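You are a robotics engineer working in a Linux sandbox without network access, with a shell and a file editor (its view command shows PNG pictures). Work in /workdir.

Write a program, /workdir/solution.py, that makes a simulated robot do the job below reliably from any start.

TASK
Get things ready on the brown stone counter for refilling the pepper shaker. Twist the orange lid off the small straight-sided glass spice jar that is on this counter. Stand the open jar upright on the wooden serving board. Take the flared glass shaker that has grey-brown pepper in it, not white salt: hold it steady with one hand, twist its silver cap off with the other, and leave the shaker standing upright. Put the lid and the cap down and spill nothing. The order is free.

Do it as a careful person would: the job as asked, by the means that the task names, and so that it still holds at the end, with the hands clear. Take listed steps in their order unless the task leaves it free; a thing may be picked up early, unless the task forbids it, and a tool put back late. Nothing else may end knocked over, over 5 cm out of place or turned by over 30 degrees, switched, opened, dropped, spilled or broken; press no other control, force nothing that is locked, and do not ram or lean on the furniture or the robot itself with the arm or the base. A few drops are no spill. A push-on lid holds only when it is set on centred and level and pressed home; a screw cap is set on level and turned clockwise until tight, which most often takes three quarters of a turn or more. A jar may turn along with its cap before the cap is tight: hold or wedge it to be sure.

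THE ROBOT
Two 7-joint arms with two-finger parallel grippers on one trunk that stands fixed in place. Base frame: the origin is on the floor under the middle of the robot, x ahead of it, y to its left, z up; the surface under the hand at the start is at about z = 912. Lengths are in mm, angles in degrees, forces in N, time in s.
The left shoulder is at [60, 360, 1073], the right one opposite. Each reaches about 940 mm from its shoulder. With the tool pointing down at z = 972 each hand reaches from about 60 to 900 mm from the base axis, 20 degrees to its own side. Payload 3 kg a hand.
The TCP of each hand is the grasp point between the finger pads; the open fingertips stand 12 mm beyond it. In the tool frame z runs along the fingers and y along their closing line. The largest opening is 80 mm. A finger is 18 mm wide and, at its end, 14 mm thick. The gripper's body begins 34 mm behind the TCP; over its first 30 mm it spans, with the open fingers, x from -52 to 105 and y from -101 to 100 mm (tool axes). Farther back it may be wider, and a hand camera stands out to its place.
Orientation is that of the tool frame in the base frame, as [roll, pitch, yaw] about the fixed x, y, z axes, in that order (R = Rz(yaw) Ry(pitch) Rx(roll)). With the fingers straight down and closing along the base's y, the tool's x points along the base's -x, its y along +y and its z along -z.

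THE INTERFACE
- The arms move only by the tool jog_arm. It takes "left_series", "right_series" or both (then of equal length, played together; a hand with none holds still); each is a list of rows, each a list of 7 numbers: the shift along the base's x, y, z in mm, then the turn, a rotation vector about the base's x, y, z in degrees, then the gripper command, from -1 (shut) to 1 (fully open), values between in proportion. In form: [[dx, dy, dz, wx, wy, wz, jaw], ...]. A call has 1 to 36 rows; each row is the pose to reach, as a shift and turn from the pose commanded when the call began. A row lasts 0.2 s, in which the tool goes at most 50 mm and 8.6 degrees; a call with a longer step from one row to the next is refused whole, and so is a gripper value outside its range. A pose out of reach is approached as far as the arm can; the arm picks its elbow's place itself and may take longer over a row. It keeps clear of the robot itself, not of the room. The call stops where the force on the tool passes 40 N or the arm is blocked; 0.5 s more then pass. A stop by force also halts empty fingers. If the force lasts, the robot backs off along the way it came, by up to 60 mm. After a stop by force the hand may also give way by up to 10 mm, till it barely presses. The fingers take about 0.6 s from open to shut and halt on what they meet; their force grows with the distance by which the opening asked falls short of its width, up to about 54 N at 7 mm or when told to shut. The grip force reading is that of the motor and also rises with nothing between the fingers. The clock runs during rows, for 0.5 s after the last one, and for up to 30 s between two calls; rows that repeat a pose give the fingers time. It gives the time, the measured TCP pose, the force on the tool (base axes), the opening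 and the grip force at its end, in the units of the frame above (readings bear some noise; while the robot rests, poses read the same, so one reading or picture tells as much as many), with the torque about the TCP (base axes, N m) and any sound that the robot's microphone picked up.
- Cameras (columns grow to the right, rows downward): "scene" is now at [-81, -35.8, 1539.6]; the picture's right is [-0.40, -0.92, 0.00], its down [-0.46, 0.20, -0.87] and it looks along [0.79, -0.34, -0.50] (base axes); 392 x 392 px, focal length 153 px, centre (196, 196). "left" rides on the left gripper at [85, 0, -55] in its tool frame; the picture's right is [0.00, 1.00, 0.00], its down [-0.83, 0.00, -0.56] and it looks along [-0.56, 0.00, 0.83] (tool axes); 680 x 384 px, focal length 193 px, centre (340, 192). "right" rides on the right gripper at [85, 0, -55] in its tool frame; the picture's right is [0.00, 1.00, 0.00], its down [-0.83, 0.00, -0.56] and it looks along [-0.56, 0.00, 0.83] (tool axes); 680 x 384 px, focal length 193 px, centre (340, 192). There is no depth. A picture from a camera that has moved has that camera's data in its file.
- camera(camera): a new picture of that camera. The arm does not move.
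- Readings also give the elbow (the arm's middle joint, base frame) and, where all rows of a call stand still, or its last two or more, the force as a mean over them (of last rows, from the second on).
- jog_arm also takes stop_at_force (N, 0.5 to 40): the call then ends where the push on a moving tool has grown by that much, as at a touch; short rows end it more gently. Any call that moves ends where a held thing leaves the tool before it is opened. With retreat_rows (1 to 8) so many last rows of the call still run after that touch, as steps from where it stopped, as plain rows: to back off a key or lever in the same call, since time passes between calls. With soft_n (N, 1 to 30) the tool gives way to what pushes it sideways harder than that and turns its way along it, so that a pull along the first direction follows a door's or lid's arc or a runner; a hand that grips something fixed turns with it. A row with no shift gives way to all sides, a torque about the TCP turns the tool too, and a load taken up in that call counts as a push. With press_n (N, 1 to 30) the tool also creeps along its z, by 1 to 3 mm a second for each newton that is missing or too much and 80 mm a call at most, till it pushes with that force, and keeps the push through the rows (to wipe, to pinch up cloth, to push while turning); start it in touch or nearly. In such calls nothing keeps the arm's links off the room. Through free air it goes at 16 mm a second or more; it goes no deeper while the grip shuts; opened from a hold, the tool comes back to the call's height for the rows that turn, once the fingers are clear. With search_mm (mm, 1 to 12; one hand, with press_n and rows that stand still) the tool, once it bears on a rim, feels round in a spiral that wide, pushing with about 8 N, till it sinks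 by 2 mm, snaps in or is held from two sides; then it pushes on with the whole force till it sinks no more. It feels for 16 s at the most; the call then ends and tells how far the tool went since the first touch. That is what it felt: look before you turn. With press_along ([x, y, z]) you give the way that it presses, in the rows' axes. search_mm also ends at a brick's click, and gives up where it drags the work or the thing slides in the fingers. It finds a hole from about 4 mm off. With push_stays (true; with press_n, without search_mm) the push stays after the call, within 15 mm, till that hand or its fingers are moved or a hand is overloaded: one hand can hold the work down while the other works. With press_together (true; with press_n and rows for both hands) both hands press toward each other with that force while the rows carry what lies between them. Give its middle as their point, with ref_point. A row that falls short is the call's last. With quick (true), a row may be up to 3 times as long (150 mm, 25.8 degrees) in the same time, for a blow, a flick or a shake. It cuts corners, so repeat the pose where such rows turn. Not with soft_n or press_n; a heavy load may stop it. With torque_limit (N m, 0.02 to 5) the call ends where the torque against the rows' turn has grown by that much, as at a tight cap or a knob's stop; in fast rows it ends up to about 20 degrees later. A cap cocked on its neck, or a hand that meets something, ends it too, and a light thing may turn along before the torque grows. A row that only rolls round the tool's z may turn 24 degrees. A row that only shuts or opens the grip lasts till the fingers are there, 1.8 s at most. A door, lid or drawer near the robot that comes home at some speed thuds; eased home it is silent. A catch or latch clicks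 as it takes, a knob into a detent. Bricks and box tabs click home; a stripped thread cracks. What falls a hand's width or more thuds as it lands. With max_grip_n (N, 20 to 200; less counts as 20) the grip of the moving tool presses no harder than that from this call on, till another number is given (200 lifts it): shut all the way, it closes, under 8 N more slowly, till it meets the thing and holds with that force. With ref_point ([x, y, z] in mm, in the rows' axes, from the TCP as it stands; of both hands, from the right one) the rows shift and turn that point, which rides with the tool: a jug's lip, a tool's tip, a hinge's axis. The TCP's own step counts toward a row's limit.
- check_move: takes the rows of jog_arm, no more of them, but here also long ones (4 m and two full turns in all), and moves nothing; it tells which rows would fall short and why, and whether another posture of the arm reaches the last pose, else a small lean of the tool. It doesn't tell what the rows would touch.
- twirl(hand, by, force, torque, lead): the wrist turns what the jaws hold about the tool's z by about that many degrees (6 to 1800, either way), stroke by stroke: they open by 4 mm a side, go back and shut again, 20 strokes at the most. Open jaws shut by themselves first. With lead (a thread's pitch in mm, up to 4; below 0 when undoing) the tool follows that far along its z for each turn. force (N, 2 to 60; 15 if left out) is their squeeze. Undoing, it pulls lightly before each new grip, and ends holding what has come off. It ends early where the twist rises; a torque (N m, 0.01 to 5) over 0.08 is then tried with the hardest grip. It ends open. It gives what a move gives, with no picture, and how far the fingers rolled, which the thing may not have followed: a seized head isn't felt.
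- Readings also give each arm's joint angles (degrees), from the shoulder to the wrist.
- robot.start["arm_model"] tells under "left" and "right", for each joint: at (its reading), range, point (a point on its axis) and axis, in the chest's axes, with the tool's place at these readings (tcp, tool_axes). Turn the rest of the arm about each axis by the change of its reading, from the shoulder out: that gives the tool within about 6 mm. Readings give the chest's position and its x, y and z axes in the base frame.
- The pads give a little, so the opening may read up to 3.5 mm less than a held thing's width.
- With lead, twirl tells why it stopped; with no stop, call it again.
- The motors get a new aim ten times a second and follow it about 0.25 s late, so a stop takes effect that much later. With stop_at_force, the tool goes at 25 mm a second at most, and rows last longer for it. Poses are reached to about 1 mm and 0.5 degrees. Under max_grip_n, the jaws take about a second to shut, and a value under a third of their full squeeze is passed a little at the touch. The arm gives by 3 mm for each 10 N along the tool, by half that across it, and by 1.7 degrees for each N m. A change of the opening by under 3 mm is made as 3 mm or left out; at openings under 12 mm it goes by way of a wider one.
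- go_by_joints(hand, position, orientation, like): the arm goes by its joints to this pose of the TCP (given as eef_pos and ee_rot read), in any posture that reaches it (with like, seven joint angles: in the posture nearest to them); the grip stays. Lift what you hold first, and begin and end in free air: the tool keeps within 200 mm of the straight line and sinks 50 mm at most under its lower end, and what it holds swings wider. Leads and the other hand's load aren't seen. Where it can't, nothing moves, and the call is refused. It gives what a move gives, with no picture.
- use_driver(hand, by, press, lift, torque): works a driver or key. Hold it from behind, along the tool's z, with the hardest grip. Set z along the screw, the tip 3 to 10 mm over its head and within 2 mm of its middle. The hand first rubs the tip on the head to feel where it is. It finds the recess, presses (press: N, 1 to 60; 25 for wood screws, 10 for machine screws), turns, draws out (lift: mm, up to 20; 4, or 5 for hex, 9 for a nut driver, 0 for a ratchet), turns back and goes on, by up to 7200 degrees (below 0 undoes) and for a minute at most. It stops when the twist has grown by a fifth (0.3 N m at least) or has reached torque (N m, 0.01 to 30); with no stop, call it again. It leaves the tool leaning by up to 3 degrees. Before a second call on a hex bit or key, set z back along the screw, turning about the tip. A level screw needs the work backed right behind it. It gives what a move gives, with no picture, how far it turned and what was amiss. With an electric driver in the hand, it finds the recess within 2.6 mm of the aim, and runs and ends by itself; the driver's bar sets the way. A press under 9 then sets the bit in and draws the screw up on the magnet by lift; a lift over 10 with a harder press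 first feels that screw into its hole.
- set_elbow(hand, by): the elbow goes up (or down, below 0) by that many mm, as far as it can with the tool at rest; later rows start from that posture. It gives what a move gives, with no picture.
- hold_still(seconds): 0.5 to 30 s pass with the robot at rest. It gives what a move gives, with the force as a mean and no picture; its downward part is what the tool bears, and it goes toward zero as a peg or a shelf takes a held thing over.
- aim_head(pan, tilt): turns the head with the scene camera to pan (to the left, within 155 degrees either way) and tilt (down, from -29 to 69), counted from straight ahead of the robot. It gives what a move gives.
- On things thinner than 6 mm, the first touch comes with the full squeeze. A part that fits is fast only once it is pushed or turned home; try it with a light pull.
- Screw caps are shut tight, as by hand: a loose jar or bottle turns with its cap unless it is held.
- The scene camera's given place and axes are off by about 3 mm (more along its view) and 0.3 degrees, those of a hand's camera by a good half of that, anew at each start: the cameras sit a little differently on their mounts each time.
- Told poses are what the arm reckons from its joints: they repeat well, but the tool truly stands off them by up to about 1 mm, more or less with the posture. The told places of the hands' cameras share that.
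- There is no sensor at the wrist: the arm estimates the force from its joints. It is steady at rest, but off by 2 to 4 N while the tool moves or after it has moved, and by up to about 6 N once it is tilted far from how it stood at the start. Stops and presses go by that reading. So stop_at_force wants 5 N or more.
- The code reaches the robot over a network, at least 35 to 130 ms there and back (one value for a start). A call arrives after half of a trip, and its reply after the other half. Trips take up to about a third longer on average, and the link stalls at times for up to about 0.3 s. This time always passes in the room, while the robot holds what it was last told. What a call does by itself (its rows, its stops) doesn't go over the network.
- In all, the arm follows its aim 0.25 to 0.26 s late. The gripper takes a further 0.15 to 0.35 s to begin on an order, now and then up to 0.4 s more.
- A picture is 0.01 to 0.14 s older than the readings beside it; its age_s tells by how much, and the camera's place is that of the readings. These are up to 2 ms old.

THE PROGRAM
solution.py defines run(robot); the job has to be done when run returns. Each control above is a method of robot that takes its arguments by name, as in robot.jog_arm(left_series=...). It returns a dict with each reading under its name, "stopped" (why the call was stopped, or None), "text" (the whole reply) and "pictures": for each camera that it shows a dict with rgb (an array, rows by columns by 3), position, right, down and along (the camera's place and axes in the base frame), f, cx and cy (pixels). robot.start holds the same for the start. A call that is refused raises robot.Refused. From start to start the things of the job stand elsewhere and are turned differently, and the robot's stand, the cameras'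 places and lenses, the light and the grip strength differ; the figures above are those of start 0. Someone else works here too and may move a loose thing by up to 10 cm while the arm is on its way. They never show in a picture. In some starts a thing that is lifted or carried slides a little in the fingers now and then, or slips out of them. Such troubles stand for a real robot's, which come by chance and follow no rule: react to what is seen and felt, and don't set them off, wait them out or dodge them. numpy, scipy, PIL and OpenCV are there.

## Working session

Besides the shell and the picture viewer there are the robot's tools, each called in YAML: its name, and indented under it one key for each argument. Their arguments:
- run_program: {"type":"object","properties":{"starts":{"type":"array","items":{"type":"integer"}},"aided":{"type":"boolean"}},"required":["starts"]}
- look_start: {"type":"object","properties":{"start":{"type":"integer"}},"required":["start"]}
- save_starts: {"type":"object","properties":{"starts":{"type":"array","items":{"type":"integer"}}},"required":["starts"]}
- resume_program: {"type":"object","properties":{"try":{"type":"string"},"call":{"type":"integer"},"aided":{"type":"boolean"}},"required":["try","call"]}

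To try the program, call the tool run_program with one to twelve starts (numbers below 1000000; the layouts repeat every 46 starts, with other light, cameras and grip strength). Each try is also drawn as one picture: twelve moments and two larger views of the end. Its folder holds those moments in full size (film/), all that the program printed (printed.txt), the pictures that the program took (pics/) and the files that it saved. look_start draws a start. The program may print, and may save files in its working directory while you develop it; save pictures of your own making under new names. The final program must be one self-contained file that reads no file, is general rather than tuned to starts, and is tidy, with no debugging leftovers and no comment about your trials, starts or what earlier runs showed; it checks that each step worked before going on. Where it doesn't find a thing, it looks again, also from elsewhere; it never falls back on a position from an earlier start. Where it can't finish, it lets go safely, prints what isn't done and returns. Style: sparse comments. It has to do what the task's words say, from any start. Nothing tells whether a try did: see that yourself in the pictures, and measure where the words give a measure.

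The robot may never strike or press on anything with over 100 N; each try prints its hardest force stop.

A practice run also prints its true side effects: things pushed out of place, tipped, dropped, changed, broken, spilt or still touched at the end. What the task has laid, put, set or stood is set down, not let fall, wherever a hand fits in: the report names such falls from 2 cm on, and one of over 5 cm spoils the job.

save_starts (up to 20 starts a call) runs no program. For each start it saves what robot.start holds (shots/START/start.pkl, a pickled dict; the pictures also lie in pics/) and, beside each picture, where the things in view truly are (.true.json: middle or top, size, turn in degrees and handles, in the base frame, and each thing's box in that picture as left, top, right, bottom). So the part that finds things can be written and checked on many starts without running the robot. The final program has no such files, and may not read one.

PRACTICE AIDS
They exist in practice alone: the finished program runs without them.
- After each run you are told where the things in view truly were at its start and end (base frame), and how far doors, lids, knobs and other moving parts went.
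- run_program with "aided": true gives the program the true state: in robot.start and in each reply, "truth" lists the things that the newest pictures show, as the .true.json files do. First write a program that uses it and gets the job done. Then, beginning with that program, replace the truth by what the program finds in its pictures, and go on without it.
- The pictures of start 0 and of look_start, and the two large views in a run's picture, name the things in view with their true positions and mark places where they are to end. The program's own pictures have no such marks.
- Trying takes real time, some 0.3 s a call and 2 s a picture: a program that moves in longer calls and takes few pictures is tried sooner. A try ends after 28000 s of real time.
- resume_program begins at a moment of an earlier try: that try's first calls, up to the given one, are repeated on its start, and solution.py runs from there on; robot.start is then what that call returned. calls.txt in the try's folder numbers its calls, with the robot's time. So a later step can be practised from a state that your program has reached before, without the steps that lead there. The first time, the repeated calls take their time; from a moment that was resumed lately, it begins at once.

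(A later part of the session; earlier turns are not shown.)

```bash
cd /workdir/dev; cat p3.py; cat p4.py; cat e_edge.py
```

```text
# The job

PARK = pose_at((400, 250, 1200))
PARK_JOINTS = [0, -28, -10, 150, 78, 97, -125]
HOLDER_HEIGHT = COUNTER + 140
HOVER_HEIGHT = COUNTER + 144
CARRY_HEIGHT = COUNTER + 120
MATCH = {JAR: 0.35, SHAKER: 0.48}


class Job:
    def __init__(self, robot):
        self.robot = robot
        self.readings = dict(robot.start)
        self.left = Hand(robot, "left", POINTING_RIGHT, self.readings)
        self.right = Hand(robot, "right", POINTING_DOWN, self.readings)
        self.mount = mount_error(View.of(robot.start["pictures"]["right"]), self.right.pose[:3], self.right.axes)
        self.scene = self.heights = self.space = self.station = None
        self.surveys = 0

    def look(self):
        return View.of(self.robot.camera(camera="right")["pictures"]["right"], self.right.axes @ self.mount)

    def travel(self, goal, load=None, low=-np.inf):
        opening = float(self.right.read("width"))
        self.right.go(*self.space.route(self.right.pose, goal, opening, load, low), step=40 if load is None else 30, rest=1)

    def park_left(self):
        self.readings.update(self.robot.go_by_joints(
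            hand="left", position=PARK[:3].tolist(), orientation=[0, 90, -90], like=PARK_JOINTS))
        self.left.settle()
        self.left.go(PARK)

    def sweep(self, x, ys, z, tilt=0.0):
        views = []
        for y in ys:
            self.right.go(pose_at((x, y, z), 0, tilt))
            views.append(self.look())
        return views

    def survey(self):
        """Map the counter, from a little elsewhere each time."""
        shift = 17.0 * (self.surveys % 3)
        self.surveys += 1
        self.right.grip(80)
        if self.space is None:
            self.right.go(raised(self.right.pose, max(0, SURVEY_HEIGHT - self.right.pose[2])))
        else:
            self.travel(pose_at((380 + shift, -40 - shift, SURVEY_HEIGHT)))
        sweeps = [self.sweep(380 + shift, np.arange(-40, -680, -48) - shift, SURVEY_HEIGHT)]
        corner = Scene(sweeps).corner
        ys = np.arange(corner[1] + 10, -30, 48) + shift / 2
        self.right.go(pose_at((400, ys[0], SURVEY_HEIGHT)))
        sweeps.append(self.sweep(corner[0] + 200 - shift, ys, SURVEY_HEIGHT))
        sweeps.append(self.sweep(corner[0] + 180 - shift, ys[-2::-1], SURVEY_HEIGHT + 10, -25))
        self.scene = Scene(sweeps)
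        self.heights = self.scene.heights.copy()
        self.update_space()

    def update_space(self):
        heights = self.heights.copy()
        if self.station is not None:
            balls = hand_balls(60)
            for centre, radius in zip(placed(balls, self.left.pose, POINTING_RIGHT), balls[:, 3]):
                self.mark(centre + radius * UP, radius, heights)
            self.mark(self.station + 100 * UP, 22, heights)
        self.space = Space(heights, self.scene.corner)

    def mark(self, top, radius, heights=None):
        heights = self.heights if heights is None else heights
        near = length(GRID - top[:2]) <= radius
        heights[near] = np.maximum(heights[near], top[2])

    def erase(self, top):
        self.heights[(length(GRID - top[:2]) < 44) & (self.heights > BOARD + 15) & (self.heights < top[2] + 15)] = COUNTER
        self.update_space()

    def seen(self, vessel, guess, reach=14):
        """Where the lid's or cap's top is in a new picture, or None."""
        top, score = locate(self.look(), vessel, guess, self.scene.colour, reach)
        return top if score > MATCH[vessel] else None

    def choose_grasp(self, point):
        poses = np.array([pose_at(point, yaw, tilt) for yaw in range(-100, 181, 10) for tilt in range(-30, 31, 10)])
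        rise = max(HOVER_HEIGHT - point[2], 40)
        room = np.min([self.space.room(raised(poses, by), 80) for by in np.linspace(0, rise, 5)], 0)
        best = (3 * np.maximum(MARGIN - room, 0) + 0.8 * abs(poses[:, 4]) + 0.03 * abs(poses[:, 3])).argmin()
        if room[best] < 3:
            raise Trouble("there is no room for the hand there")
        return poses[best], rise

    def headroom(self, pose, load, least, most):
        """How far to stay above this pose: as near to `most` as there is room for."""
        rises = np.append(np.arange(least, most, 5.0), max(least, most))
        room = self.space.room(raised(pose, rises), float(self.right.read("width")), load)
        enough = room >= np.minimum(np.maximum.accumulate(room), 18) - 2
        return rises[max(int(enough.cumprod().sum()) - 1, 0)]

    def choose_station(self, vessel, tilt):
        """Where the vessel's foot is to be while the left hand holds it."""
        spots = GRID[::3, ::3].reshape(-1, 2)
        spots = spots[(abs(spots - self.scene.corner - [110, 340]) < [70, 95]).all(1)]
        holder = np.array([pose_at((*spot, HOLDER_HEIGHT + up)) for up in (0, 10, 20, 30, 50, 75, 100) for spot in spots])
        balls = hand_balls(80)
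        room = np.min([(self.space.at(placed(balls, holder + [0, back, 0, 0, 0], POINTING_RIGHT)) - balls[:, 3]).min(-1)
                       for back in (0, 40, 80, 120)], 0)
        foot = raised(holder, -vessel.foot_grip[0])
        grip = vessel.shut_grip[0]
        room = np.minimum(room, self.space.room(raised(foot, grip) + [0, 0, 0, 0, tilt], 50, vessel_balls(vessel, grip)))
        cost = (8 * np.maximum(12 - room, 0) + holder[:, 2]
                + 0.3 * length(holder[:, :2] - self.scene.corner - [85, 400]))
        if room[cost.argmin()] < 5:
            raise Trouble("there is no room for both hands")
        return foot[cost.argmin(), :3]

    def choose_spot(self, surface, level, grip, margin, tilts=(0,)):
        """The hand's pose for putting something on a free place of a surface."""
        free = inset(surface & (self.heights < level + 28)).ravel()
        spots = GRID.reshape(-1, 2)
        cost = 0.3 * np.maximum(margin - free, 0) ** 2 + 0.2 * length(spots - self.right.pose[:2])
        order = [k for k in cost.argsort() if free[k] > 0.6 * margin][:2400 // len(tilts) ** 2]
        if not order:
            raise Trouble("there is no free place")
        order = order[::1 + len(order) // 400]
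        turns = np.array([(yaw, tilt) for yaw in range(-60, 151, 15) for tilt in tilts])
        poses = np.array([[(*spot, level + grip, *turn) for turn in turns] for spot in spots[order]])
        room = np.min([self.space.room(raised(poses, by), 80) for by in (0, 20, 45)], 0)
        cost = cost[order, None] + 4 * np.maximum(MARGIN - room, 0) + abs(turns - [self.right.pose[3], 0]) @ [0.1, 0.4]
        best = np.unravel_index(cost.argmin(), cost.shape)
        if room[best] < 4:
            raise Trouble("there is no room to set it down")
        return poses[best]

    def pick(self, vessel, top):
        """Grip the shut vessel; false if it isn't where it was seen."""
        right, (grip, width) = self.right, vessel.shut_grip
        drop = (vessel.height - grip) * UP
        grasp, rise = self.choose_grasp(top - drop)
        self.travel(raised(grasp, rise), low=HOVER_HEIGHT)
        top = self.seen(vessel, top)
        if top is None:
            return False
        grasp[:3] = top - drop
        right.go(raised(grasp, rise), raised(grasp, drop[2] + 26), rest=1)
        top = self.seen(vessel, top, 8)
        if top is None:
            return False
        grasp[:3] = top - drop
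        right.go(raised(grasp, drop[2] + 18))
        if right.creep(grasp, 5, 10):
            right.grip(0)
            if right.holds(width):
                return True
            right.grip(80)
        right.go(raised(grasp, rise))
        return False

    def hand_over(self, vessel):
        """Carry the vessel into the left hand's grip."""
        left, right, (grip, width) = self.left, self.right, vessel.shut_grip
        load = vessel_balls(vessel, grip)
        foot = self.choose_station(vessel, right.pose[4])
        right.go(raised(right.pose, self.headroom(right.pose, load, 35, CARRY_HEIGHT + grip - right.pose[2])), step=20)
        if not right.holds(width):
            raise Trouble(f"the {vessel.name} slipped out")
        self.travel(pose_at(foot + grip * UP, 0, right.pose[4]), load, CARRY_HEIGHT + grip)
        if not right.holds(width):
            raise Trouble(f"the {vessel.name} slipped out")
        hold = pose_at(foot + vessel.foot_grip[0] * UP)
        left.go(hold + [0, 110, 10, 0, 0], hold + [0, 45, 0, 0, 0])
        if not left.creep(hold, 5, 10):
            raise Trouble("the left hand met something")
        left.grip(0)
        if not left.holds(vessel.foot_grip[1]):
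            raise Trouble(f"the left hand didn't get the {vessel.name}")
        self.station = foot
        right.grip(width + 10)
        right.go(pose_at(foot + (vessel.height + 26) * UP, 0, right.pose[4]), step=20)

    def measure_top(self, vessel):
        """The held vessel's top, from two sides."""
        top, views, points = self.station + vessel.height * UP, [], []
        self.right.grip(80)
        for yaw in (70, -20):
            self.right.go(pose_at(top + 30 * UP, yaw), rest=1)
            view = self.look()
            point, score = locate(view, vessel, top, self.scene.colour, 22)
            if score < MATCH[vessel] - 0.1:
                raise Trouble(f"the {vessel.cover} isn't to be seen")
            views.append(view.position)
            points.append(point - view.position)
        return crossing(views, points)

    def unscrew(self, vessel):
        left, right = self.left, self.right
        top = self.measure_top(vessel)
        self.station = top - vessel.height * UP
        for stroke in range(8):
            start = pose_at(top + (min(1.3 * stroke, 3) - 2.5) * UP, -20)
            right.grip(vessel.cover_width + 16)
            right.go(start)
            right.grip(0)
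            if not right.holds(vessel.cover_width):
                raise Trouble(f"the {vessel.cover} wasn't gripped")
            end = start + [0, 0, 1.3, 160, 0]
            right.go(end, rest=1)
            if not left.holds(vessel.foot_grip[1]):
                raise Trouble(f"the {vessel.name} left the holding hand")
            if stroke:
                before = right.read("eef_pos")[2]
                right.go(raised(end, 5), rest=2)
                if right.read("eef_pos")[2] - before > 4 and right.creep(raised(end, 32), 4, 12):
                    return
                right.go(end)
        raise Trouble(f"the {vessel.cover} doesn't come off")

    def set_down(self, goal, load, width, low):
        """Lower what the right hand holds until it is borne, and let go."""
        right = self.right
        rise = self.headroom(goal, load, 35, low - goal[2])
        self.travel(raised(goal, rise), load, low)
        if not right.holds(width):
            raise Trouble("it slipped out")
        if right.creep(raised(goal, 10), 5, 9) and right.creep(raised(goal, -6), 2, 6):
            raise Trouble("nothing bears it there")
        rest = right.pose.copy()
        right.grip(width + 20)
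        right.grip(80)
        right.go(raised(rest, 45), step=15, rest=1)
        return rest

    def lay_cover(self, vessel):
        self.update_space()
        grip = vessel.cover_height - 2.5
        goal = self.choose_spot(self.scene.stone, COUNTER, grip, 55)
        self.set_down(goal, np.array([[0.0, 0.0, 0.0, 22.0]]), vessel.cover_width, HOVER_HEIGHT)
        top = self.seen(vessel, at_height(goal, COUNTER + vessel.cover_height))
        if top is None:
            raise Trouble(f"the {vessel.cover} isn't where it was put")
        self.mark(top, 24)
        self.scene.stone &= length(GRID - top[:2]) > 24
        self.update_space()

    def take_back(self, vessel, tilt):
        left, right, (grip, width) = self.left, self.right, vessel.open_grip
        grasp = pose_at(self.station + grip * UP, 0, tilt)
        right.grip(width + 12)
        self.travel(raised(grasp, vessel.height - grip + 35), low=HOVER_HEIGHT)
        if not left.holds(vessel.foot_grip[1]) or not right.creep(grasp, 5, 10):
            raise Trouble(f"the open {vessel.name} can't be taken over")
        right.grip(0)
        if not right.holds(width):
            raise Trouble(f"the open {vessel.name} wasn't gripped")
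        left.grip(80)
        left.go(left.pose + [0, 110, 10, 0, 0], PARK)
        self.station = None
        self.update_space()

    def stand(self, vessel):
        grip, width = vessel.open_grip
        if vessel is JAR:
            goal = self.choose_spot(self.scene.board, BOARD, grip, 45, (0, -10, -20))
        self.take_back(vessel, goal[4] if vessel is JAR else 0)
        if vessel is SHAKER:
            goal = self.choose_spot(self.scene.stone, COUNTER, grip, 65)
        self.set_down(goal, vessel_balls(vessel, grip), width, CARRY_HEIGHT + grip)
        self.look()
        self.mark(goal[:3] + (vessel.height - grip) * UP, vessel.radius + 3)
        self.update_space()
        return goal

    def open(self, vessel):
        for _ in range(3):
            self.survey()
            top = self.scene.find(vessel)
            if top is not None:
                self.erase(top)
                if self.pick(vessel, top):
                    break
        else:
            raise Trouble(f"the {vessel.name} wasn't found")
        self.hand_over(vessel)
        self.unscrew(vessel)
        self.lay_cover(vessel)
        self.stand(vessel)


def run(robot):
    job = Job(robot)
    job.park_left()
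    try:
        job.open(JAR)
        job.open(SHAKER)
        job.travel(pose_at((400, -250, SURVEY_HEIGHT)))
        job.look()
        print("done")
    except Trouble as trouble:
        print("Not done:", trouble)


# ---- dev logger
import time, functools, traceback
LOG = open('log.txt', 'w')
np.set_printoptions(precision=1, suppress=True, linewidth=200)
def log(*a): print(*a, file=LOG, flush=True)
STD = ('clock', 'left_', 'right_', 'chest', 'head pan', 'left joints allow', 'right joints allow')
class Spy:
    def __init__(s, r): s.r = r; s.start = r.start; s.Refused = r.Refused; s.n = 0; s.T = {}; s.quiet = False
    def __getattr__(s, name):
        def f(**k):
            r = getattr(s.r, name)(**k); s.n += 1
            t = r.get('truth')
            if t:
                t = t.get('things', t) if isinstance(t, dict) else t
                for q in t:
                    n = q['name']; c = np.array([*q['centre'], q.get('tilt') or 0], float)
                    if sum(o['name'] == n for o in t) > 1 or any(w in n for w in ('tealight', 'sponge', 'drawer', 'knob')): continue
                    if n in s.T and abs(c - s.T[n]).max() > 1.5 or n not in s.T and n in ('spice jar', 'pepper shaker', 'wooden serving board'):
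                        log('   TRUTH', s.n, n, c); s.T[n] = c
                    s.T.setdefault(n, c)
            if 'left_eef_pos' in r:
                extra = [l for l in r['text'].split('\n') if not l.startswith(STD)]
                h = 'left' if 'left_series' in k or k.get('hand') == 'left' else 'right'; o = 'left' if h == 'right' else 'right'
                if not s.quiet or extra or r['stopped']:
                    log(s.n, 't', r['clock'], h[0].upper(), r[h + '_eef_pos'], 'yaw %.0f' % (r[h + '_ee_rot'][2] % 360 - 180), 'w', r[h + '_width'], 'F', r[h + '_wrist_force'], 'Mz', r[h + '_ft_torque'][2], '| w', r[o + '_width'], 'F', r[o + '_wrist_force'], 'STOP ' + str(r['stopped']) if r['stopped'] else '', extra or '')
            elif not s.quiet and name != 'camera': log(s.n, name)
            return r
        return f
def trace(owner, name, show=True):
    g = owner[name] if isinstance(owner, dict) else getattr(owner, name)
    def f(*a, **k):
        t = time.process_time()
        if not show: log('==', name)
        if name == 'survey': SPY.quiet = True
        r = g(*a, **k)
        if name == 'survey': SPY.quiet = False
        if show:
            extra = ''
            if name == 'route':
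                P = np.concatenate([np.linspace(p, q, 30) for p, q in zip([a[1]] + r, r)]); extra = 'room %.0f' % a[0].room(P, *a[3:5]).min()
            if name == 'choose_grasp': extra = 'room %.0f' % a[0].space.room(r[0], 80)
            if name == 'choose_spot': extra = 'room %.0f' % a[0].space.room(r, 80)
            log('  ', name, str(len(r) if name == 'route' else r).replace('array', '').replace('  ', ' '), extra, '%.1fs' % (time.process_time() - t))
        return r
    if isinstance(owner, dict): owner[name] = f
    else: setattr(owner, name, f)
for n in 'survey pick hand_over unscrew lay_cover take_back set_down stand'.split(): trace(Job, n, False)
for n in 'choose_grasp choose_station choose_spot measure_top headroom'.split(): trace(Job, n)
trace(Scene, 'find'); trace(Space, 'route'); trace(globals(), 'locate')
_run = run
def run(robot):
    global SPY
    SPY = Spy(robot); _run(SPY)

LOG=open('log.txt','w')
np.set_printoptions(precision=0, suppress=True, linewidth=200)
def log(*a): print(*a,file=LOG,flush=True)
STD = ('clock', 'left_', 'right_', 'chest', 'head pan', 'left joints allow', 'right joints allow')
def run(robot):
    job=Job(robot); R=job.right; L=job.left; r=job.readings
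    def st(h,tag): log(tag,np.array(r[h+'_eef_pos']),'q',np.array(r[h+'_joint angles']),'elbow',np.array(r[h+'_elbow']),'F',np.array(r[h+'_wrist_force']),[l[:150] for l in r['text'].split('\n') if not l.startswith(STD)] or '')
    def rot(az): return Rotation.from_matrix(turning(pose_at((0,0,0),az+90))@POINTING_RIGHT).as_euler('xyz',degrees=True).tolist()
    R.go(pose_at((R.pose[0],R.pose[1],1230)),pose_at((400,-450,1230)))
    for P in [(330,-60,1150),(330,-20,1200),(380,0,1200)]:
        try:
            r.update(robot.go_by_joints(hand='left',position=list(P),orientation=rot(-28),like=[115,25,-45,138,-136,62,-186])); break
        except robot.Refused as e: log('refused',P,e)
    L.settle(); st('left','joints'); robot.camera(camera='scene')
    for p in [(260,-130,1080),(250,-140,1000),(250,-140,945),(290,-160,942)]:
        ok=L.move(pose_at(p,62),rest=1); st('left',ok)
        if not ok: break
        robot.camera(camera='left')
    robot.camera(camera='scene')
    if ok:
        log(L.creep(pose_at((360,-195,942),62),4,7)); st('left','in'); robot.camera(camera='left'); robot.camera(camera='scene')
        R.go(pose_at((400,-300,1200)),pose_at((360,-195,1030),-20)); st('right',-20)
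        for y in (20,60,100,140,60,-20):
            R.go(pose_at((360,-195,1030),y)); st('right',y)
            if y in (60,140): robot.camera(camera='right'); robot.camera(camera='scene')
        log(L.creep(pose_at((385,-208,942),62),1.5,7)); st('left','deeper')
        L.move(pose_at((260,-140,945),62)); st('left','back')
    R.go(pose_at((400,-300,1150)))
    for y in (0,-50,0,50,90,130,90,50,0):
        R.go(pose_at((600,-350,1120),y)); st('right',y)
    r.update(robot.set_elbow(hand='right',by=200)); st('right','up')
    R.go(pose_at((600,-350,1120),120)); st('right',120)
    r.update(robot.set_elbow(hand='right',by=200)); st('right','up')
    R.go(pose_at((600,-350,1080),120)); st('right',120)
```

```bash
cd /workdir; ls runs | tail -30; ls runs/017_start0 runs/017_start0/pics; cat runs/017_start0/log.txt; cat dev/mp.py dev/synth.py dev/tp2.py
```

```text
010_start11
010_start12
010_start14
010_start26
010_start33
010_start34
010_start35
010_start39
010_start40
010_start49
011_start4
012_start0
012_start1
013_start0
013_start1
014_start0
015_start14
015_start17
015_start2
015_start26
015_start3
015_start34
015_start35
015_start36
015_start40
015_start43
015_start44
015_start8
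016_start3
017_start0
runs/017_start0:
calls.txt
film
film.png
log.txt
pics
printed.txt
solution.py

runs/017_start0/pics:
000_left.json
000_left.png
000_right.json
000_right.png
000_scene.json
000_scene.png
004_scene.json
004_scene.png
006_left.json
006_left.png
008_left.json
008_left.png
011_left.json
011_left.png
013_left.json
013_left.png
014_scene.json
014_scene.png
016_left.json
016_left.png
017_scene.json
017_scene.png
022_right.json
022_right.png
023_scene.json
023_scene.png
026_right.json
026_right.png
027_scene.json
027_scene.png
029_right.json
029_right.png
030_scene.json
030_scene.png
joints [ 330.  -59. 1150.] q [  30.  -29.   34.  151. -125.   40. -208.] elbow [ -45.  367. 1382.] F [ 2.  2. -0.] 
True [ 260. -131. 1080.] q [  17.  -16.   65.  146. -113.   57. -209.] elbow [ -12.  304. 1387.] F [ 1.  2. -1.] 
True [ 250. -141. 1000.] q [  28.   12.   59.  146. -123.   83. -208.] elbow [ 121.  249. 1374.] F [ 1.  2. -0.] 
True [ 250. -141.  945.] q [  34.   24.   52.  145. -129.   94. -207.] elbow [ 171.  208. 1340.] F [2. 1. 1.] 
True [ 290. -160.  942.] q [  33.   27.   48.  141. -134.   90. -208.] elbow [ 188.  205. 1331.] F [ 1.  2. -0.] 
True
in [ 361. -196.  942.] q [  42.   28.   32.  130. -138.   80. -207.] elbow [ 187.  189. 1321.] F [ 1.  3. -1.] 
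-20 [ 360. -195. 1030.] q [  8. -37.  20. 158.  14.  58.  37.] elbow [ -70. -350. 1372.] F [ 1. -0.  1.] 
20 [ 360. -195. 1030.] q [ 16. -35.  12. 158.   9.  57.   2.] elbow [ -57. -376. 1377.] F [-0. -0.  1.] 
60 [ 360. -195. 1030.] q [ 24. -35.   4. 158.   3.  57. -34.] elbow [ -44. -401. 1380.] F [-0.  0.  0.] 
100 [ 360. -195. 1030.] q [ 32. -34.  -4. 158.  -2.  57. -69.] elbow [ -31. -424. 1380.] F [-1.  1.  1.] 
140 [ 360. -195. 1030.] q [  40.  -35.  -12.  158.   -8.   57. -105.] elbow [ -18. -447. 1378.] F [-0. -0.  0.] 
60 [ 360. -195. 1030.] q [ 24. -35.   4. 158.   3.  57. -34.] elbow [ -44. -400. 1380.] F [-1. -0.  1.] 
-20 [ 360. -195. 1030.] q [  8. -36.  20. 158.  14.  58.  37.] elbow [ -69. -350. 1373.] F [ 0. -0.  0.] 
False
deeper [ 384. -208.  943.] q [  45.   28.   27.  126. -139.   76. -208.] elbow [ 187.  183. 1316.] F [ 1.  3. -1.] ["stopped in row 19 (left hand): the force on the tool changed by as much as was asked; the commanded pose now lies on the row's line, as far along as t"]
back [ 261. -140.  944.] q [  52.   19.   33.  144. -126.   87. -202.] elbow [ 128.  202. 1350.] F [ 3.  2. -1.] 
0 [ 600. -350. 1120.] q [  2.  -3.  -1. 115.  -0.  68.   1.] elbow [ 125. -359. 1393.] F [-0. -1.  1.] 
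-50 [ 600. -350. 1120.] q [  1.  -3.   0. 115.   0.  68.  51.] elbow [ 125. -359. 1393.] F [-0. -1.  0.] 
0 [ 600. -350. 1120.] q [  2.  -3.  -1. 115.  -0.  68.   1.] elbow [ 125. -359. 1393.] F [0. 0. 0.] 
50 [ 600. -351. 1120.] q [  3.  -3.  -2. 115.  -0.  68. -49.] elbow [ 125. -359. 1393.] F [-0.  1.  0.] 
90 [ 600. -350. 1120.] q [  4.  -3.  -2. 115.  -0.  68. -89.] elbow [ 125. -359. 1393.] F [0. 0. 1.] 
130 [ 600. -351. 1120.] q [   4.   -3.   -3.  115.   -0.   68. -129.] elbow [ 125. -360. 1393.] F [-1. -0. -0.] 
90 [ 600. -350. 1120.] q [  4.  -3.  -2. 115.  -0.  68. -89.] elbow [ 125. -359. 1393.] F [-0.  1.  0.] 
50 [ 600. -351. 1120.] q [  3.  -3.  -2. 115.  -0.  68. -49.] elbow [ 125. -359. 1393.] F [1. 1. 0.] 
0 [ 600. -350. 1120.] q [  2.  -3.  -0. 115.  -0.  68.   1.] elbow [ 125. -359. 1393.] F [0. 0. 2.] 
up [ 600. -350. 1120.] q [  2.  -3.  -0. 115.  -0.  68.   1.] elbow [ 125. -359. 1393.] F [0. 0. 2.] ['right hand out of reach, approached as far as the arm can: row 1']
120 [ 600. -350. 1120.] q [   4.   -3.   -3.  115.   -0.   68. -119.] elbow [ 125. -360. 1393.] F [-0.  0.  0.] 
up [ 600. -350. 1120.] q [   4.   -3.   -3.  115.   -0.   68. -119.] elbow [ 125. -360. 1393.] F [-0.  0.  0.] ['right hand out of reach, approached as far as the arm can: row 1']
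120 [ 600. -350. 1080.] q [   4.   -2.   -3.  119.   -0.   62. -119.] elbow [ 133. -359. 1391.] F [ 1. -1.  2.] 
import sys
from PIL import Image, ImageDraw
out=sys.argv[1]; nc=int(sys.argv[2]); fs=sys.argv[3:]
ims=[Image.open(f).convert('RGB') for f in fs]
w=max(i.size[0] for i in ims); h=max(i.size[1] for i in ims)
nr=(len(ims)+nc-1)//nc
M=Image.new('RGB',(w*nc,h*nr))
for k,im in enumerate(ims):
    ImageDraw.Draw(im).text((4,4),fs[k].split('/')[-1],fill=(255,255,0))
    M.paste(im,((k%nc)*w,(k//nc)*h))
M.save(out)
import pickle,os
from common import load,room
from p1 import *
if not os.path.exists('/tmp/base.pkl'):
    S,T=pickle.load(open('/tmp/sw.pkl','rb'))['49']; sc=Scene([[View(*v) for v in w] for w in S])
    pickle.dump((sc.heights,sc.board,sc.stone,T),open('/tmp/base.pkl','wb'))
H0,B0,S0,T0=pickle.load(open('/tmp/base.pkl','rb'))
def local(P,b):
    a=np.radians(b['yaw']); return (P-b['centre'][:2])@np.array([[np.cos(a),-np.sin(a)],[np.sin(a),np.cos(a)]])
def world(L,b):
    a=np.radians(b['yaw']); return L@np.array([[np.cos(a),-np.sin(a)],[np.sin(a),np.cos(a)]]).T+b['centre'][:2]
b0=T0['wooden serving board']
Hb=H0.copy(); Hb[(abs(local(GRID,b0))<[160,96]).all(-1)]=915
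for n in('spice jar','pepper shaker'): Hb[length(GRID-T0[n]['centre'][:2])<45]=915
class Sc: pass
def synth(i):
    s,T=load(i); off=room(T); sc=Sc(); sc.corner=np.array([320,-485])+off
    H=Hb[cell_of(GRID-off+[100,0])].copy(); b=T['wooden serving board']; L=local(GRID,b); m=(abs(L)<[147,83]).all(-1)
    src=cell_of(world(L,b0)); H[m]=np.maximum(H[m],np.maximum(H0[src][m],934)); sc.board=B0[src]&m
    tops={}
    for n,V in(('spice jar',JAR),('pepper shaker',SHAKER)):
        H[length(GRID-T[n]['centre'][:2])<V.radius+4]=1017; tops[V]=at_height(T[n]['centre'],912+V.height)
    sc.heights=H; sc.stone=(H>0)&(H<928)&(GRID[...,1]<-20+off[1]); sc.tops=tops; sc.T=T
    return sc
import sys,time
from synth import synth,local
import synth as sy
exec(open('p1.py').read()+open('p2.py').read()+open('p3.py').read())
np.set_printoptions(precision=0,suppress=True,linewidth=200)
class FH:
    pose=pose_at((400,-300,1230))
    def read(s,n): return 42
def rt(j,a,b,o,l,low):
    try: r=j.space.route(a,b,o,l,low)
    except Trouble: return -99
    return j.space.room(np.concatenate([np.linspace(p,q,30) for p,q in zip([a]+r,r)]),o,l).min()
def f(p): return ','.join('%.0f'%v for v in p)
for s in sys.argv[1:] or range(46):
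    t=time.time(); j=Job.__new__(Job); j.scene=synth(int(s)); j.station=None; j.right=FH(); j.left=FH(); j.heights=j.scene.heights.copy(); out=f'{s}'
    for V,top in zip((JAR,SHAKER),j.scene.tops.values()):
        j.erase(top)
        g,rise=j.choose_grasp(top-(V.height-V.shut_grip[0])*UP); a=pose_at((j.scene.corner[0]+180,-450,1240),0,-25)
        load=vessel_balls(V,V.shut_grip[0]); st=j.choose_station(V,g[4]); h=j.headroom(g,load,35,CARRY_HEIGHT+V.shut_grip[0]-g[2]); e=pose_at(st+V.shut_grip[0]*UP,0,g[4])
        out+=' | %s g %s room %.0f in %.0f lift %.0f out %.0f st %s'%(V.cover,f(g[3:]),j.space.room(g,80),rt(j,a,raised(g,rise),80,None,HOVER_HEIGHT),h,rt(j,raised(g,h),e,42,load,CARRY_HEIGHT+V.shut_grip[0]),f(st-[*j.scene.corner,0]))
        j.right.pose=e*[1,1,1,1,0]
        if V is JAR:
            b=j.choose_spot(j.scene.board,BOARD,75,45,(0,-10,-20)); h=j.headroom(b,load,35,CARRY_HEIGHT+75-b[2])
            out+=' board %s room %.0f inset %.0f way %.0f'%(f([*local(b[:2],j.scene.T['wooden serving board']),*b[3:]]),j.space.room(b,80),inset(j.scene.board)[cell_of(b[:2])],rt(j,j.right.pose+[0,0,0,0,b[4]],raised(b,h),42,load,CARRY_HEIGHT+75))
            j.mark(b[:3]+10*UP,25)
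    print(out,'%.0fs'%(time.time()-t),flush=True)
```

```bash
cd /workdir/runs/017_start0/pics; python /workdir/dev/mp.py /tmp/a.png 2 013_left.png 016_left.png 022_right.png 026_right.png 017_scene.png 027_scene.png
```

```text
(no output)
```

View /tmp/a.png

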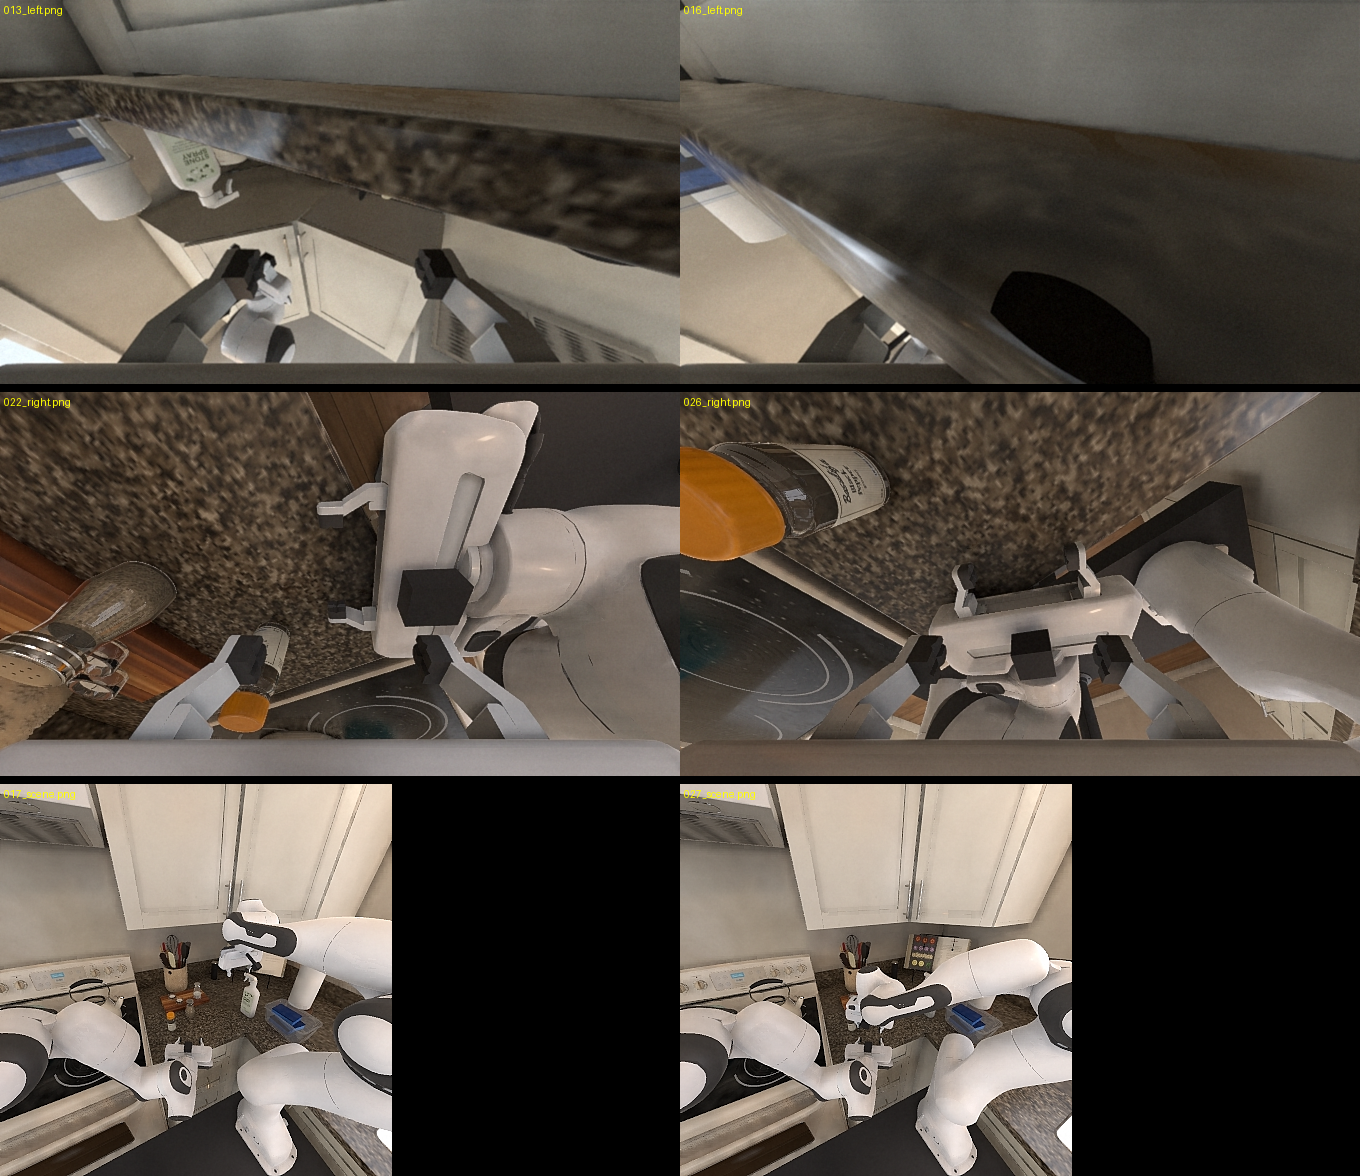

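View /workdir/runs/017_start0/film.png

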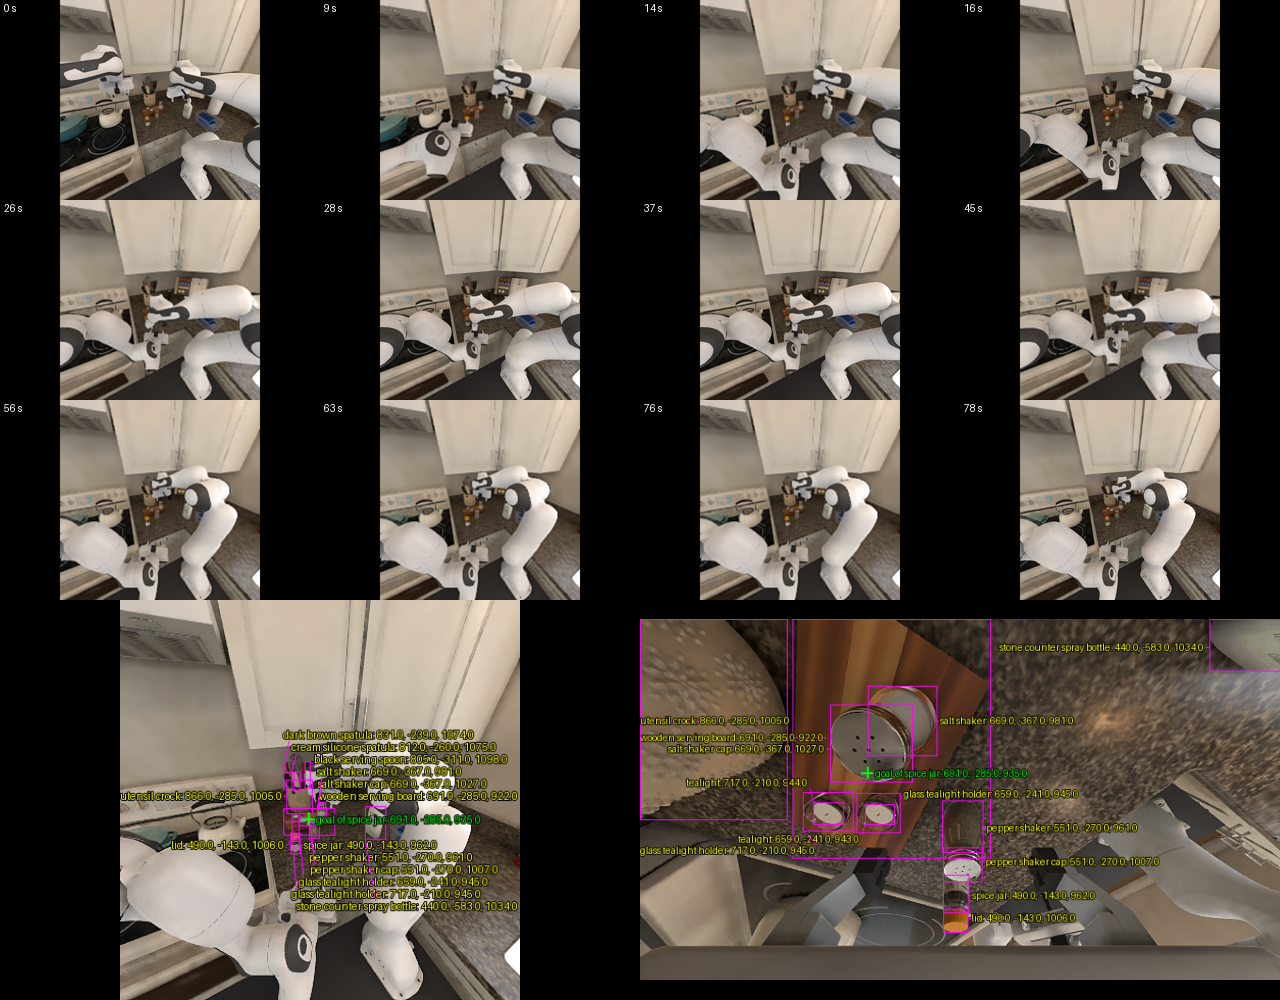

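```bash
cd /workdir/dev; cat kin.py scan2.py common.py scenes.py; ls /tmp/sw.pkl /tmp/base.pkl; cat laymap.py
```

```text
import numpy as np, pickle
from scipy.spatial.transform import Rotation as Rot
from scipy.optimize import least_squares
S=pickle.load(open('/workdir/shots/0/start.pkl','rb'))
AM=S['arm_model']; CH=np.array(S['chest position'])
def fk(h,q):
    m=AM[h]; R=np.eye(3); t=np.zeros(3); pts=[]
    for k in range(7):
        p=np.array(m['point'][k]); a=np.array(m['axis'][k]); a=a/np.linalg.norm(a)
        pts.append(R@p+t+CH)
        Rk=Rot.from_rotvec(a*np.radians(q[k]-m['at'][k])).as_matrix()
        t=R@(p-Rk@p)+t; R=R@Rk
    return R@np.array(m['tcp'])+t+CH, R@np.array(m['tool_axes']).T, np.array(pts)
def ik(h,p,R,q0,w=0.02):
    rg=np.array(AM[h]['range'])
    def f(q):
        pp,RR,_=fk(h,q)
        return np.r_[pp-p,200*Rot.from_matrix(RR@R.T).as_rotvec(),w*(q-q0)]
    r=least_squares(f,np.clip(q0,rg[:,0]+3.1,rg[:,1]-3.1),bounds=(rg[:,0]+3,rg[:,1]-3))
    return r.x,np.linalg.norm(r.fun[:6])
def side(az,cam=-1):
    z=np.array([np.cos(np.radians(az)),np.sin(np.radians(az)),0]); x=np.array([0,0,cam*1.]); return np.c_[x,np.cross(z,x),z]
if __name__=='__main__':
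    np.set_printoptions(precision=0,suppress=True,linewidth=200)
    rng=np.random.default_rng(0)
    for az in(-45,-70,-90):
      print(az)
      for k in range(8):
        q0=np.array(AM['left']['at'])+rng.normal(0,40,7)*(k>0)
        q,e=ik('left',np.array([430,-200,1100.]),side(az),q0)
        p,R,pts=fk('left',q)
        print(q,round(e,1),'elbow',pts[3],'wrist',pts[4])
from kin import *
np.set_printoptions(precision=0,suppress=True,linewidth=200)
rg=np.array(AM['left']['range'])
def ik2(p,R,q0):
    def f(q):
        pp,RR,pts=fk('left',q); m=np.minimum(q-rg[:,0],rg[:,1]-q)
        return np.r_[pp-p,200*Rot.from_matrix(RR@R.T).as_rotvec(),0.05*np.maximum(30-m,0),0.03*max(20-pts[3][0],0)]
    r=least_squares(f,np.clip(q0,rg[:,0]+1,rg[:,1]-1),bounds=(rg[:,0],rg[:,1]),max_nfev=80)
    return r.x,np.linalg.norm(r.fun[:6])
for x in(290,365,515):
 for y in(-160,-210,-260):
  o=[]
  for az in(-15,-20,-25,-30,-35,-40):
    q,e=ik2(np.array([x,y,940.]),side(az),np.array([105,30,-35,125,-120,60,-190.])); m=np.minimum(q-rg[:,0],rg[:,1]-q)
    o.append('%d: %2.0f(q%d)%s'%(az,m.min(),m.argmin()+1,'' if e<1 else '!'))
  print(x,y,*o,q)
import pickle,json,numpy as np,cv2
def load(i):
    s=pickle.load(open(f'/workdir/shots/{i}/start.pkl','rb'))
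    T={}
    for c in ['scene','left','right']:
        for t in json.load(open(f'/workdir/shots/{i}/pics/000_{c}.true.json'))['things']:
            T.setdefault(t['name'],t)
    return s,T
def proj(p,X):
    d=np.asarray(X,float)-np.asarray(p['position'])
    z=d@np.asarray(p['along'])
    return np.stack([p['cx']+p['f']*(d@np.asarray(p['right']))/z,p['cy']+p['f']*(d@np.asarray(p['down']))/z],-1),z
def ortho(p,z=912,x0=100,x1=1000,y0=-900,y1=300,res=1.0):
    xs=np.arange(x1,x0,-res); ys=np.arange(y1,y0,-res)
    X,Y=np.meshgrid(xs,ys,indexing='ij')
    uv,d=proj(p,np.stack([X,Y,np.full_like(X,z)],-1))
    uv[d<=0]=-10
    return cv2.remap(p['rgb'],(uv[...,0]-.5).astype('f4'),(uv[...,1]-.5).astype('f4'),cv2.INTER_CUBIC)
REF={'stone counter spray bottle':(440,-583),'stone counter spray trigger':(481,-578),'kettle whistle cap':(700,77),'blue sponge':(279,-697),'kettle lid':(700,200)}
def room(T):
    for n,r in REF.items():
        if n in T: return np.round((np.array(T[n]['centre'][:2])-r)/50)*50
    print(list(T)); return np.zeros(2)
from PIL import Image
def pic(path):
    p=json.load(open(path.replace('.png','.json')))
    for k in('position','right','down','along'): p[k]=np.array(p[k],float)
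    p['rgb']=np.array(Image.open(path).convert('RGB')); return p
def ray(p,u,v):
    d=p['along']+p['right']*(u-p['cx'])/p['f']+p['down']*(v-p['cy'])/p['f']; return d/np.linalg.norm(d)
def tri(obs):
    A=np.zeros((3,3));b=np.zeros(3)
    for p,u,v in obs:
        d=ray(p,u,v);M=np.eye(3)-np.outer(d,d);A+=M;b+=M@p['position']
    return np.linalg.solve(A,b)
def plane_view(p,o,ex,ey,w,h,res):
    a,b=np.meshgrid(np.arange(w)*res,np.arange(h)*res)
    X=np.array(o,float)+a[...,None]*np.array(ex)+b[...,None]*np.array(ey)
    uv,d=proj(p,X); uv[d<=0]=-10
    return cv2.remap(p['rgb'],(uv[...,0]-.5).astype('f4'),(uv[...,1]-.5).astype('f4'),cv2.INTER_CUBIC)
import pickle
from tv import sweeps,ALL
from p1 import *
out={}
for s in ALL:
    S,T=sweeps(s); out[s]=([[ (v.image,v.position,v.axes,v.lens) for v in w] for w in S],T)
pickle.dump(out,open('/tmp/sw.pkl','wb'))
/tmp/base.pkl
/tmp/sw.pkl
from common import *
from PIL import ImageDraw
W=250;H=200
M=Image.new('RGB',(W*8,H*6),'white')
for i in range(46):
    s,T=load(i); off=room(T)
    im=Image.new('RGB',(W,H),(200,190,170)); d=ImageDraw.Draw(im)
    def P(x,y): return ((100-y)/4,(1000-x)/4)
    d.line([P(320+off[0],100),P(320+off[0],-485+off[1]),P(200,-485+off[1])],fill='black')
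    d.line([P(320+off[0],-15+off[1]),P(1000,-15+off[1])],fill='black')
    d.line([P(650+off[0],-37+off[1]),P(650+off[0],-540+off[1]),P(330+off[0],-860+off[1])],fill='gray')
    def rect(c,sz,yaw,col):
        a=np.radians(yaw);u=np.array([np.cos(a),np.sin(a)]);v=np.array([-u[1],u[0]])
        d.polygon([P(*(np.array(c[:2])+u*sz[0]/2*p+v*sz[1]/2*q)) for p,q in((1,1),(1,-1),(-1,-1),(-1,1))],fill=col)
    def circ(c,r,col):
        x,y=P(*c[:2]); d.ellipse([x-r/4,y-r/4,x+r/4,y+r/4],fill=col)
    b=T['wooden serving board']; rect(b['centre'],b['size'],b['yaw'],(150,70,30))
    rect((440+off[0],-583+off[1]),(110,46),0,'white')
    for n,t in T.items():
        if 'tealight' in n or 'candle' in n: circ(t['centre'],22,'gray')
    if 'salt shaker' in T: circ(T['salt shaker']['centre'],28,'white')
    circ(T['spice jar']['centre'],22,'orange'); circ(T['pepper shaker']['centre'],28,'black')
    d.text((2,2),f"{i} off{off.astype(int)}",fill='blue'); d.rectangle([0,0,W-1,H-1],outline='blue')
    M.paste(im,(i%8*W,i//8*H))
    if i<1: print({n:(t['centre'],t.get('size')) for n,t in T.items()})
M.save('m1.png')
```

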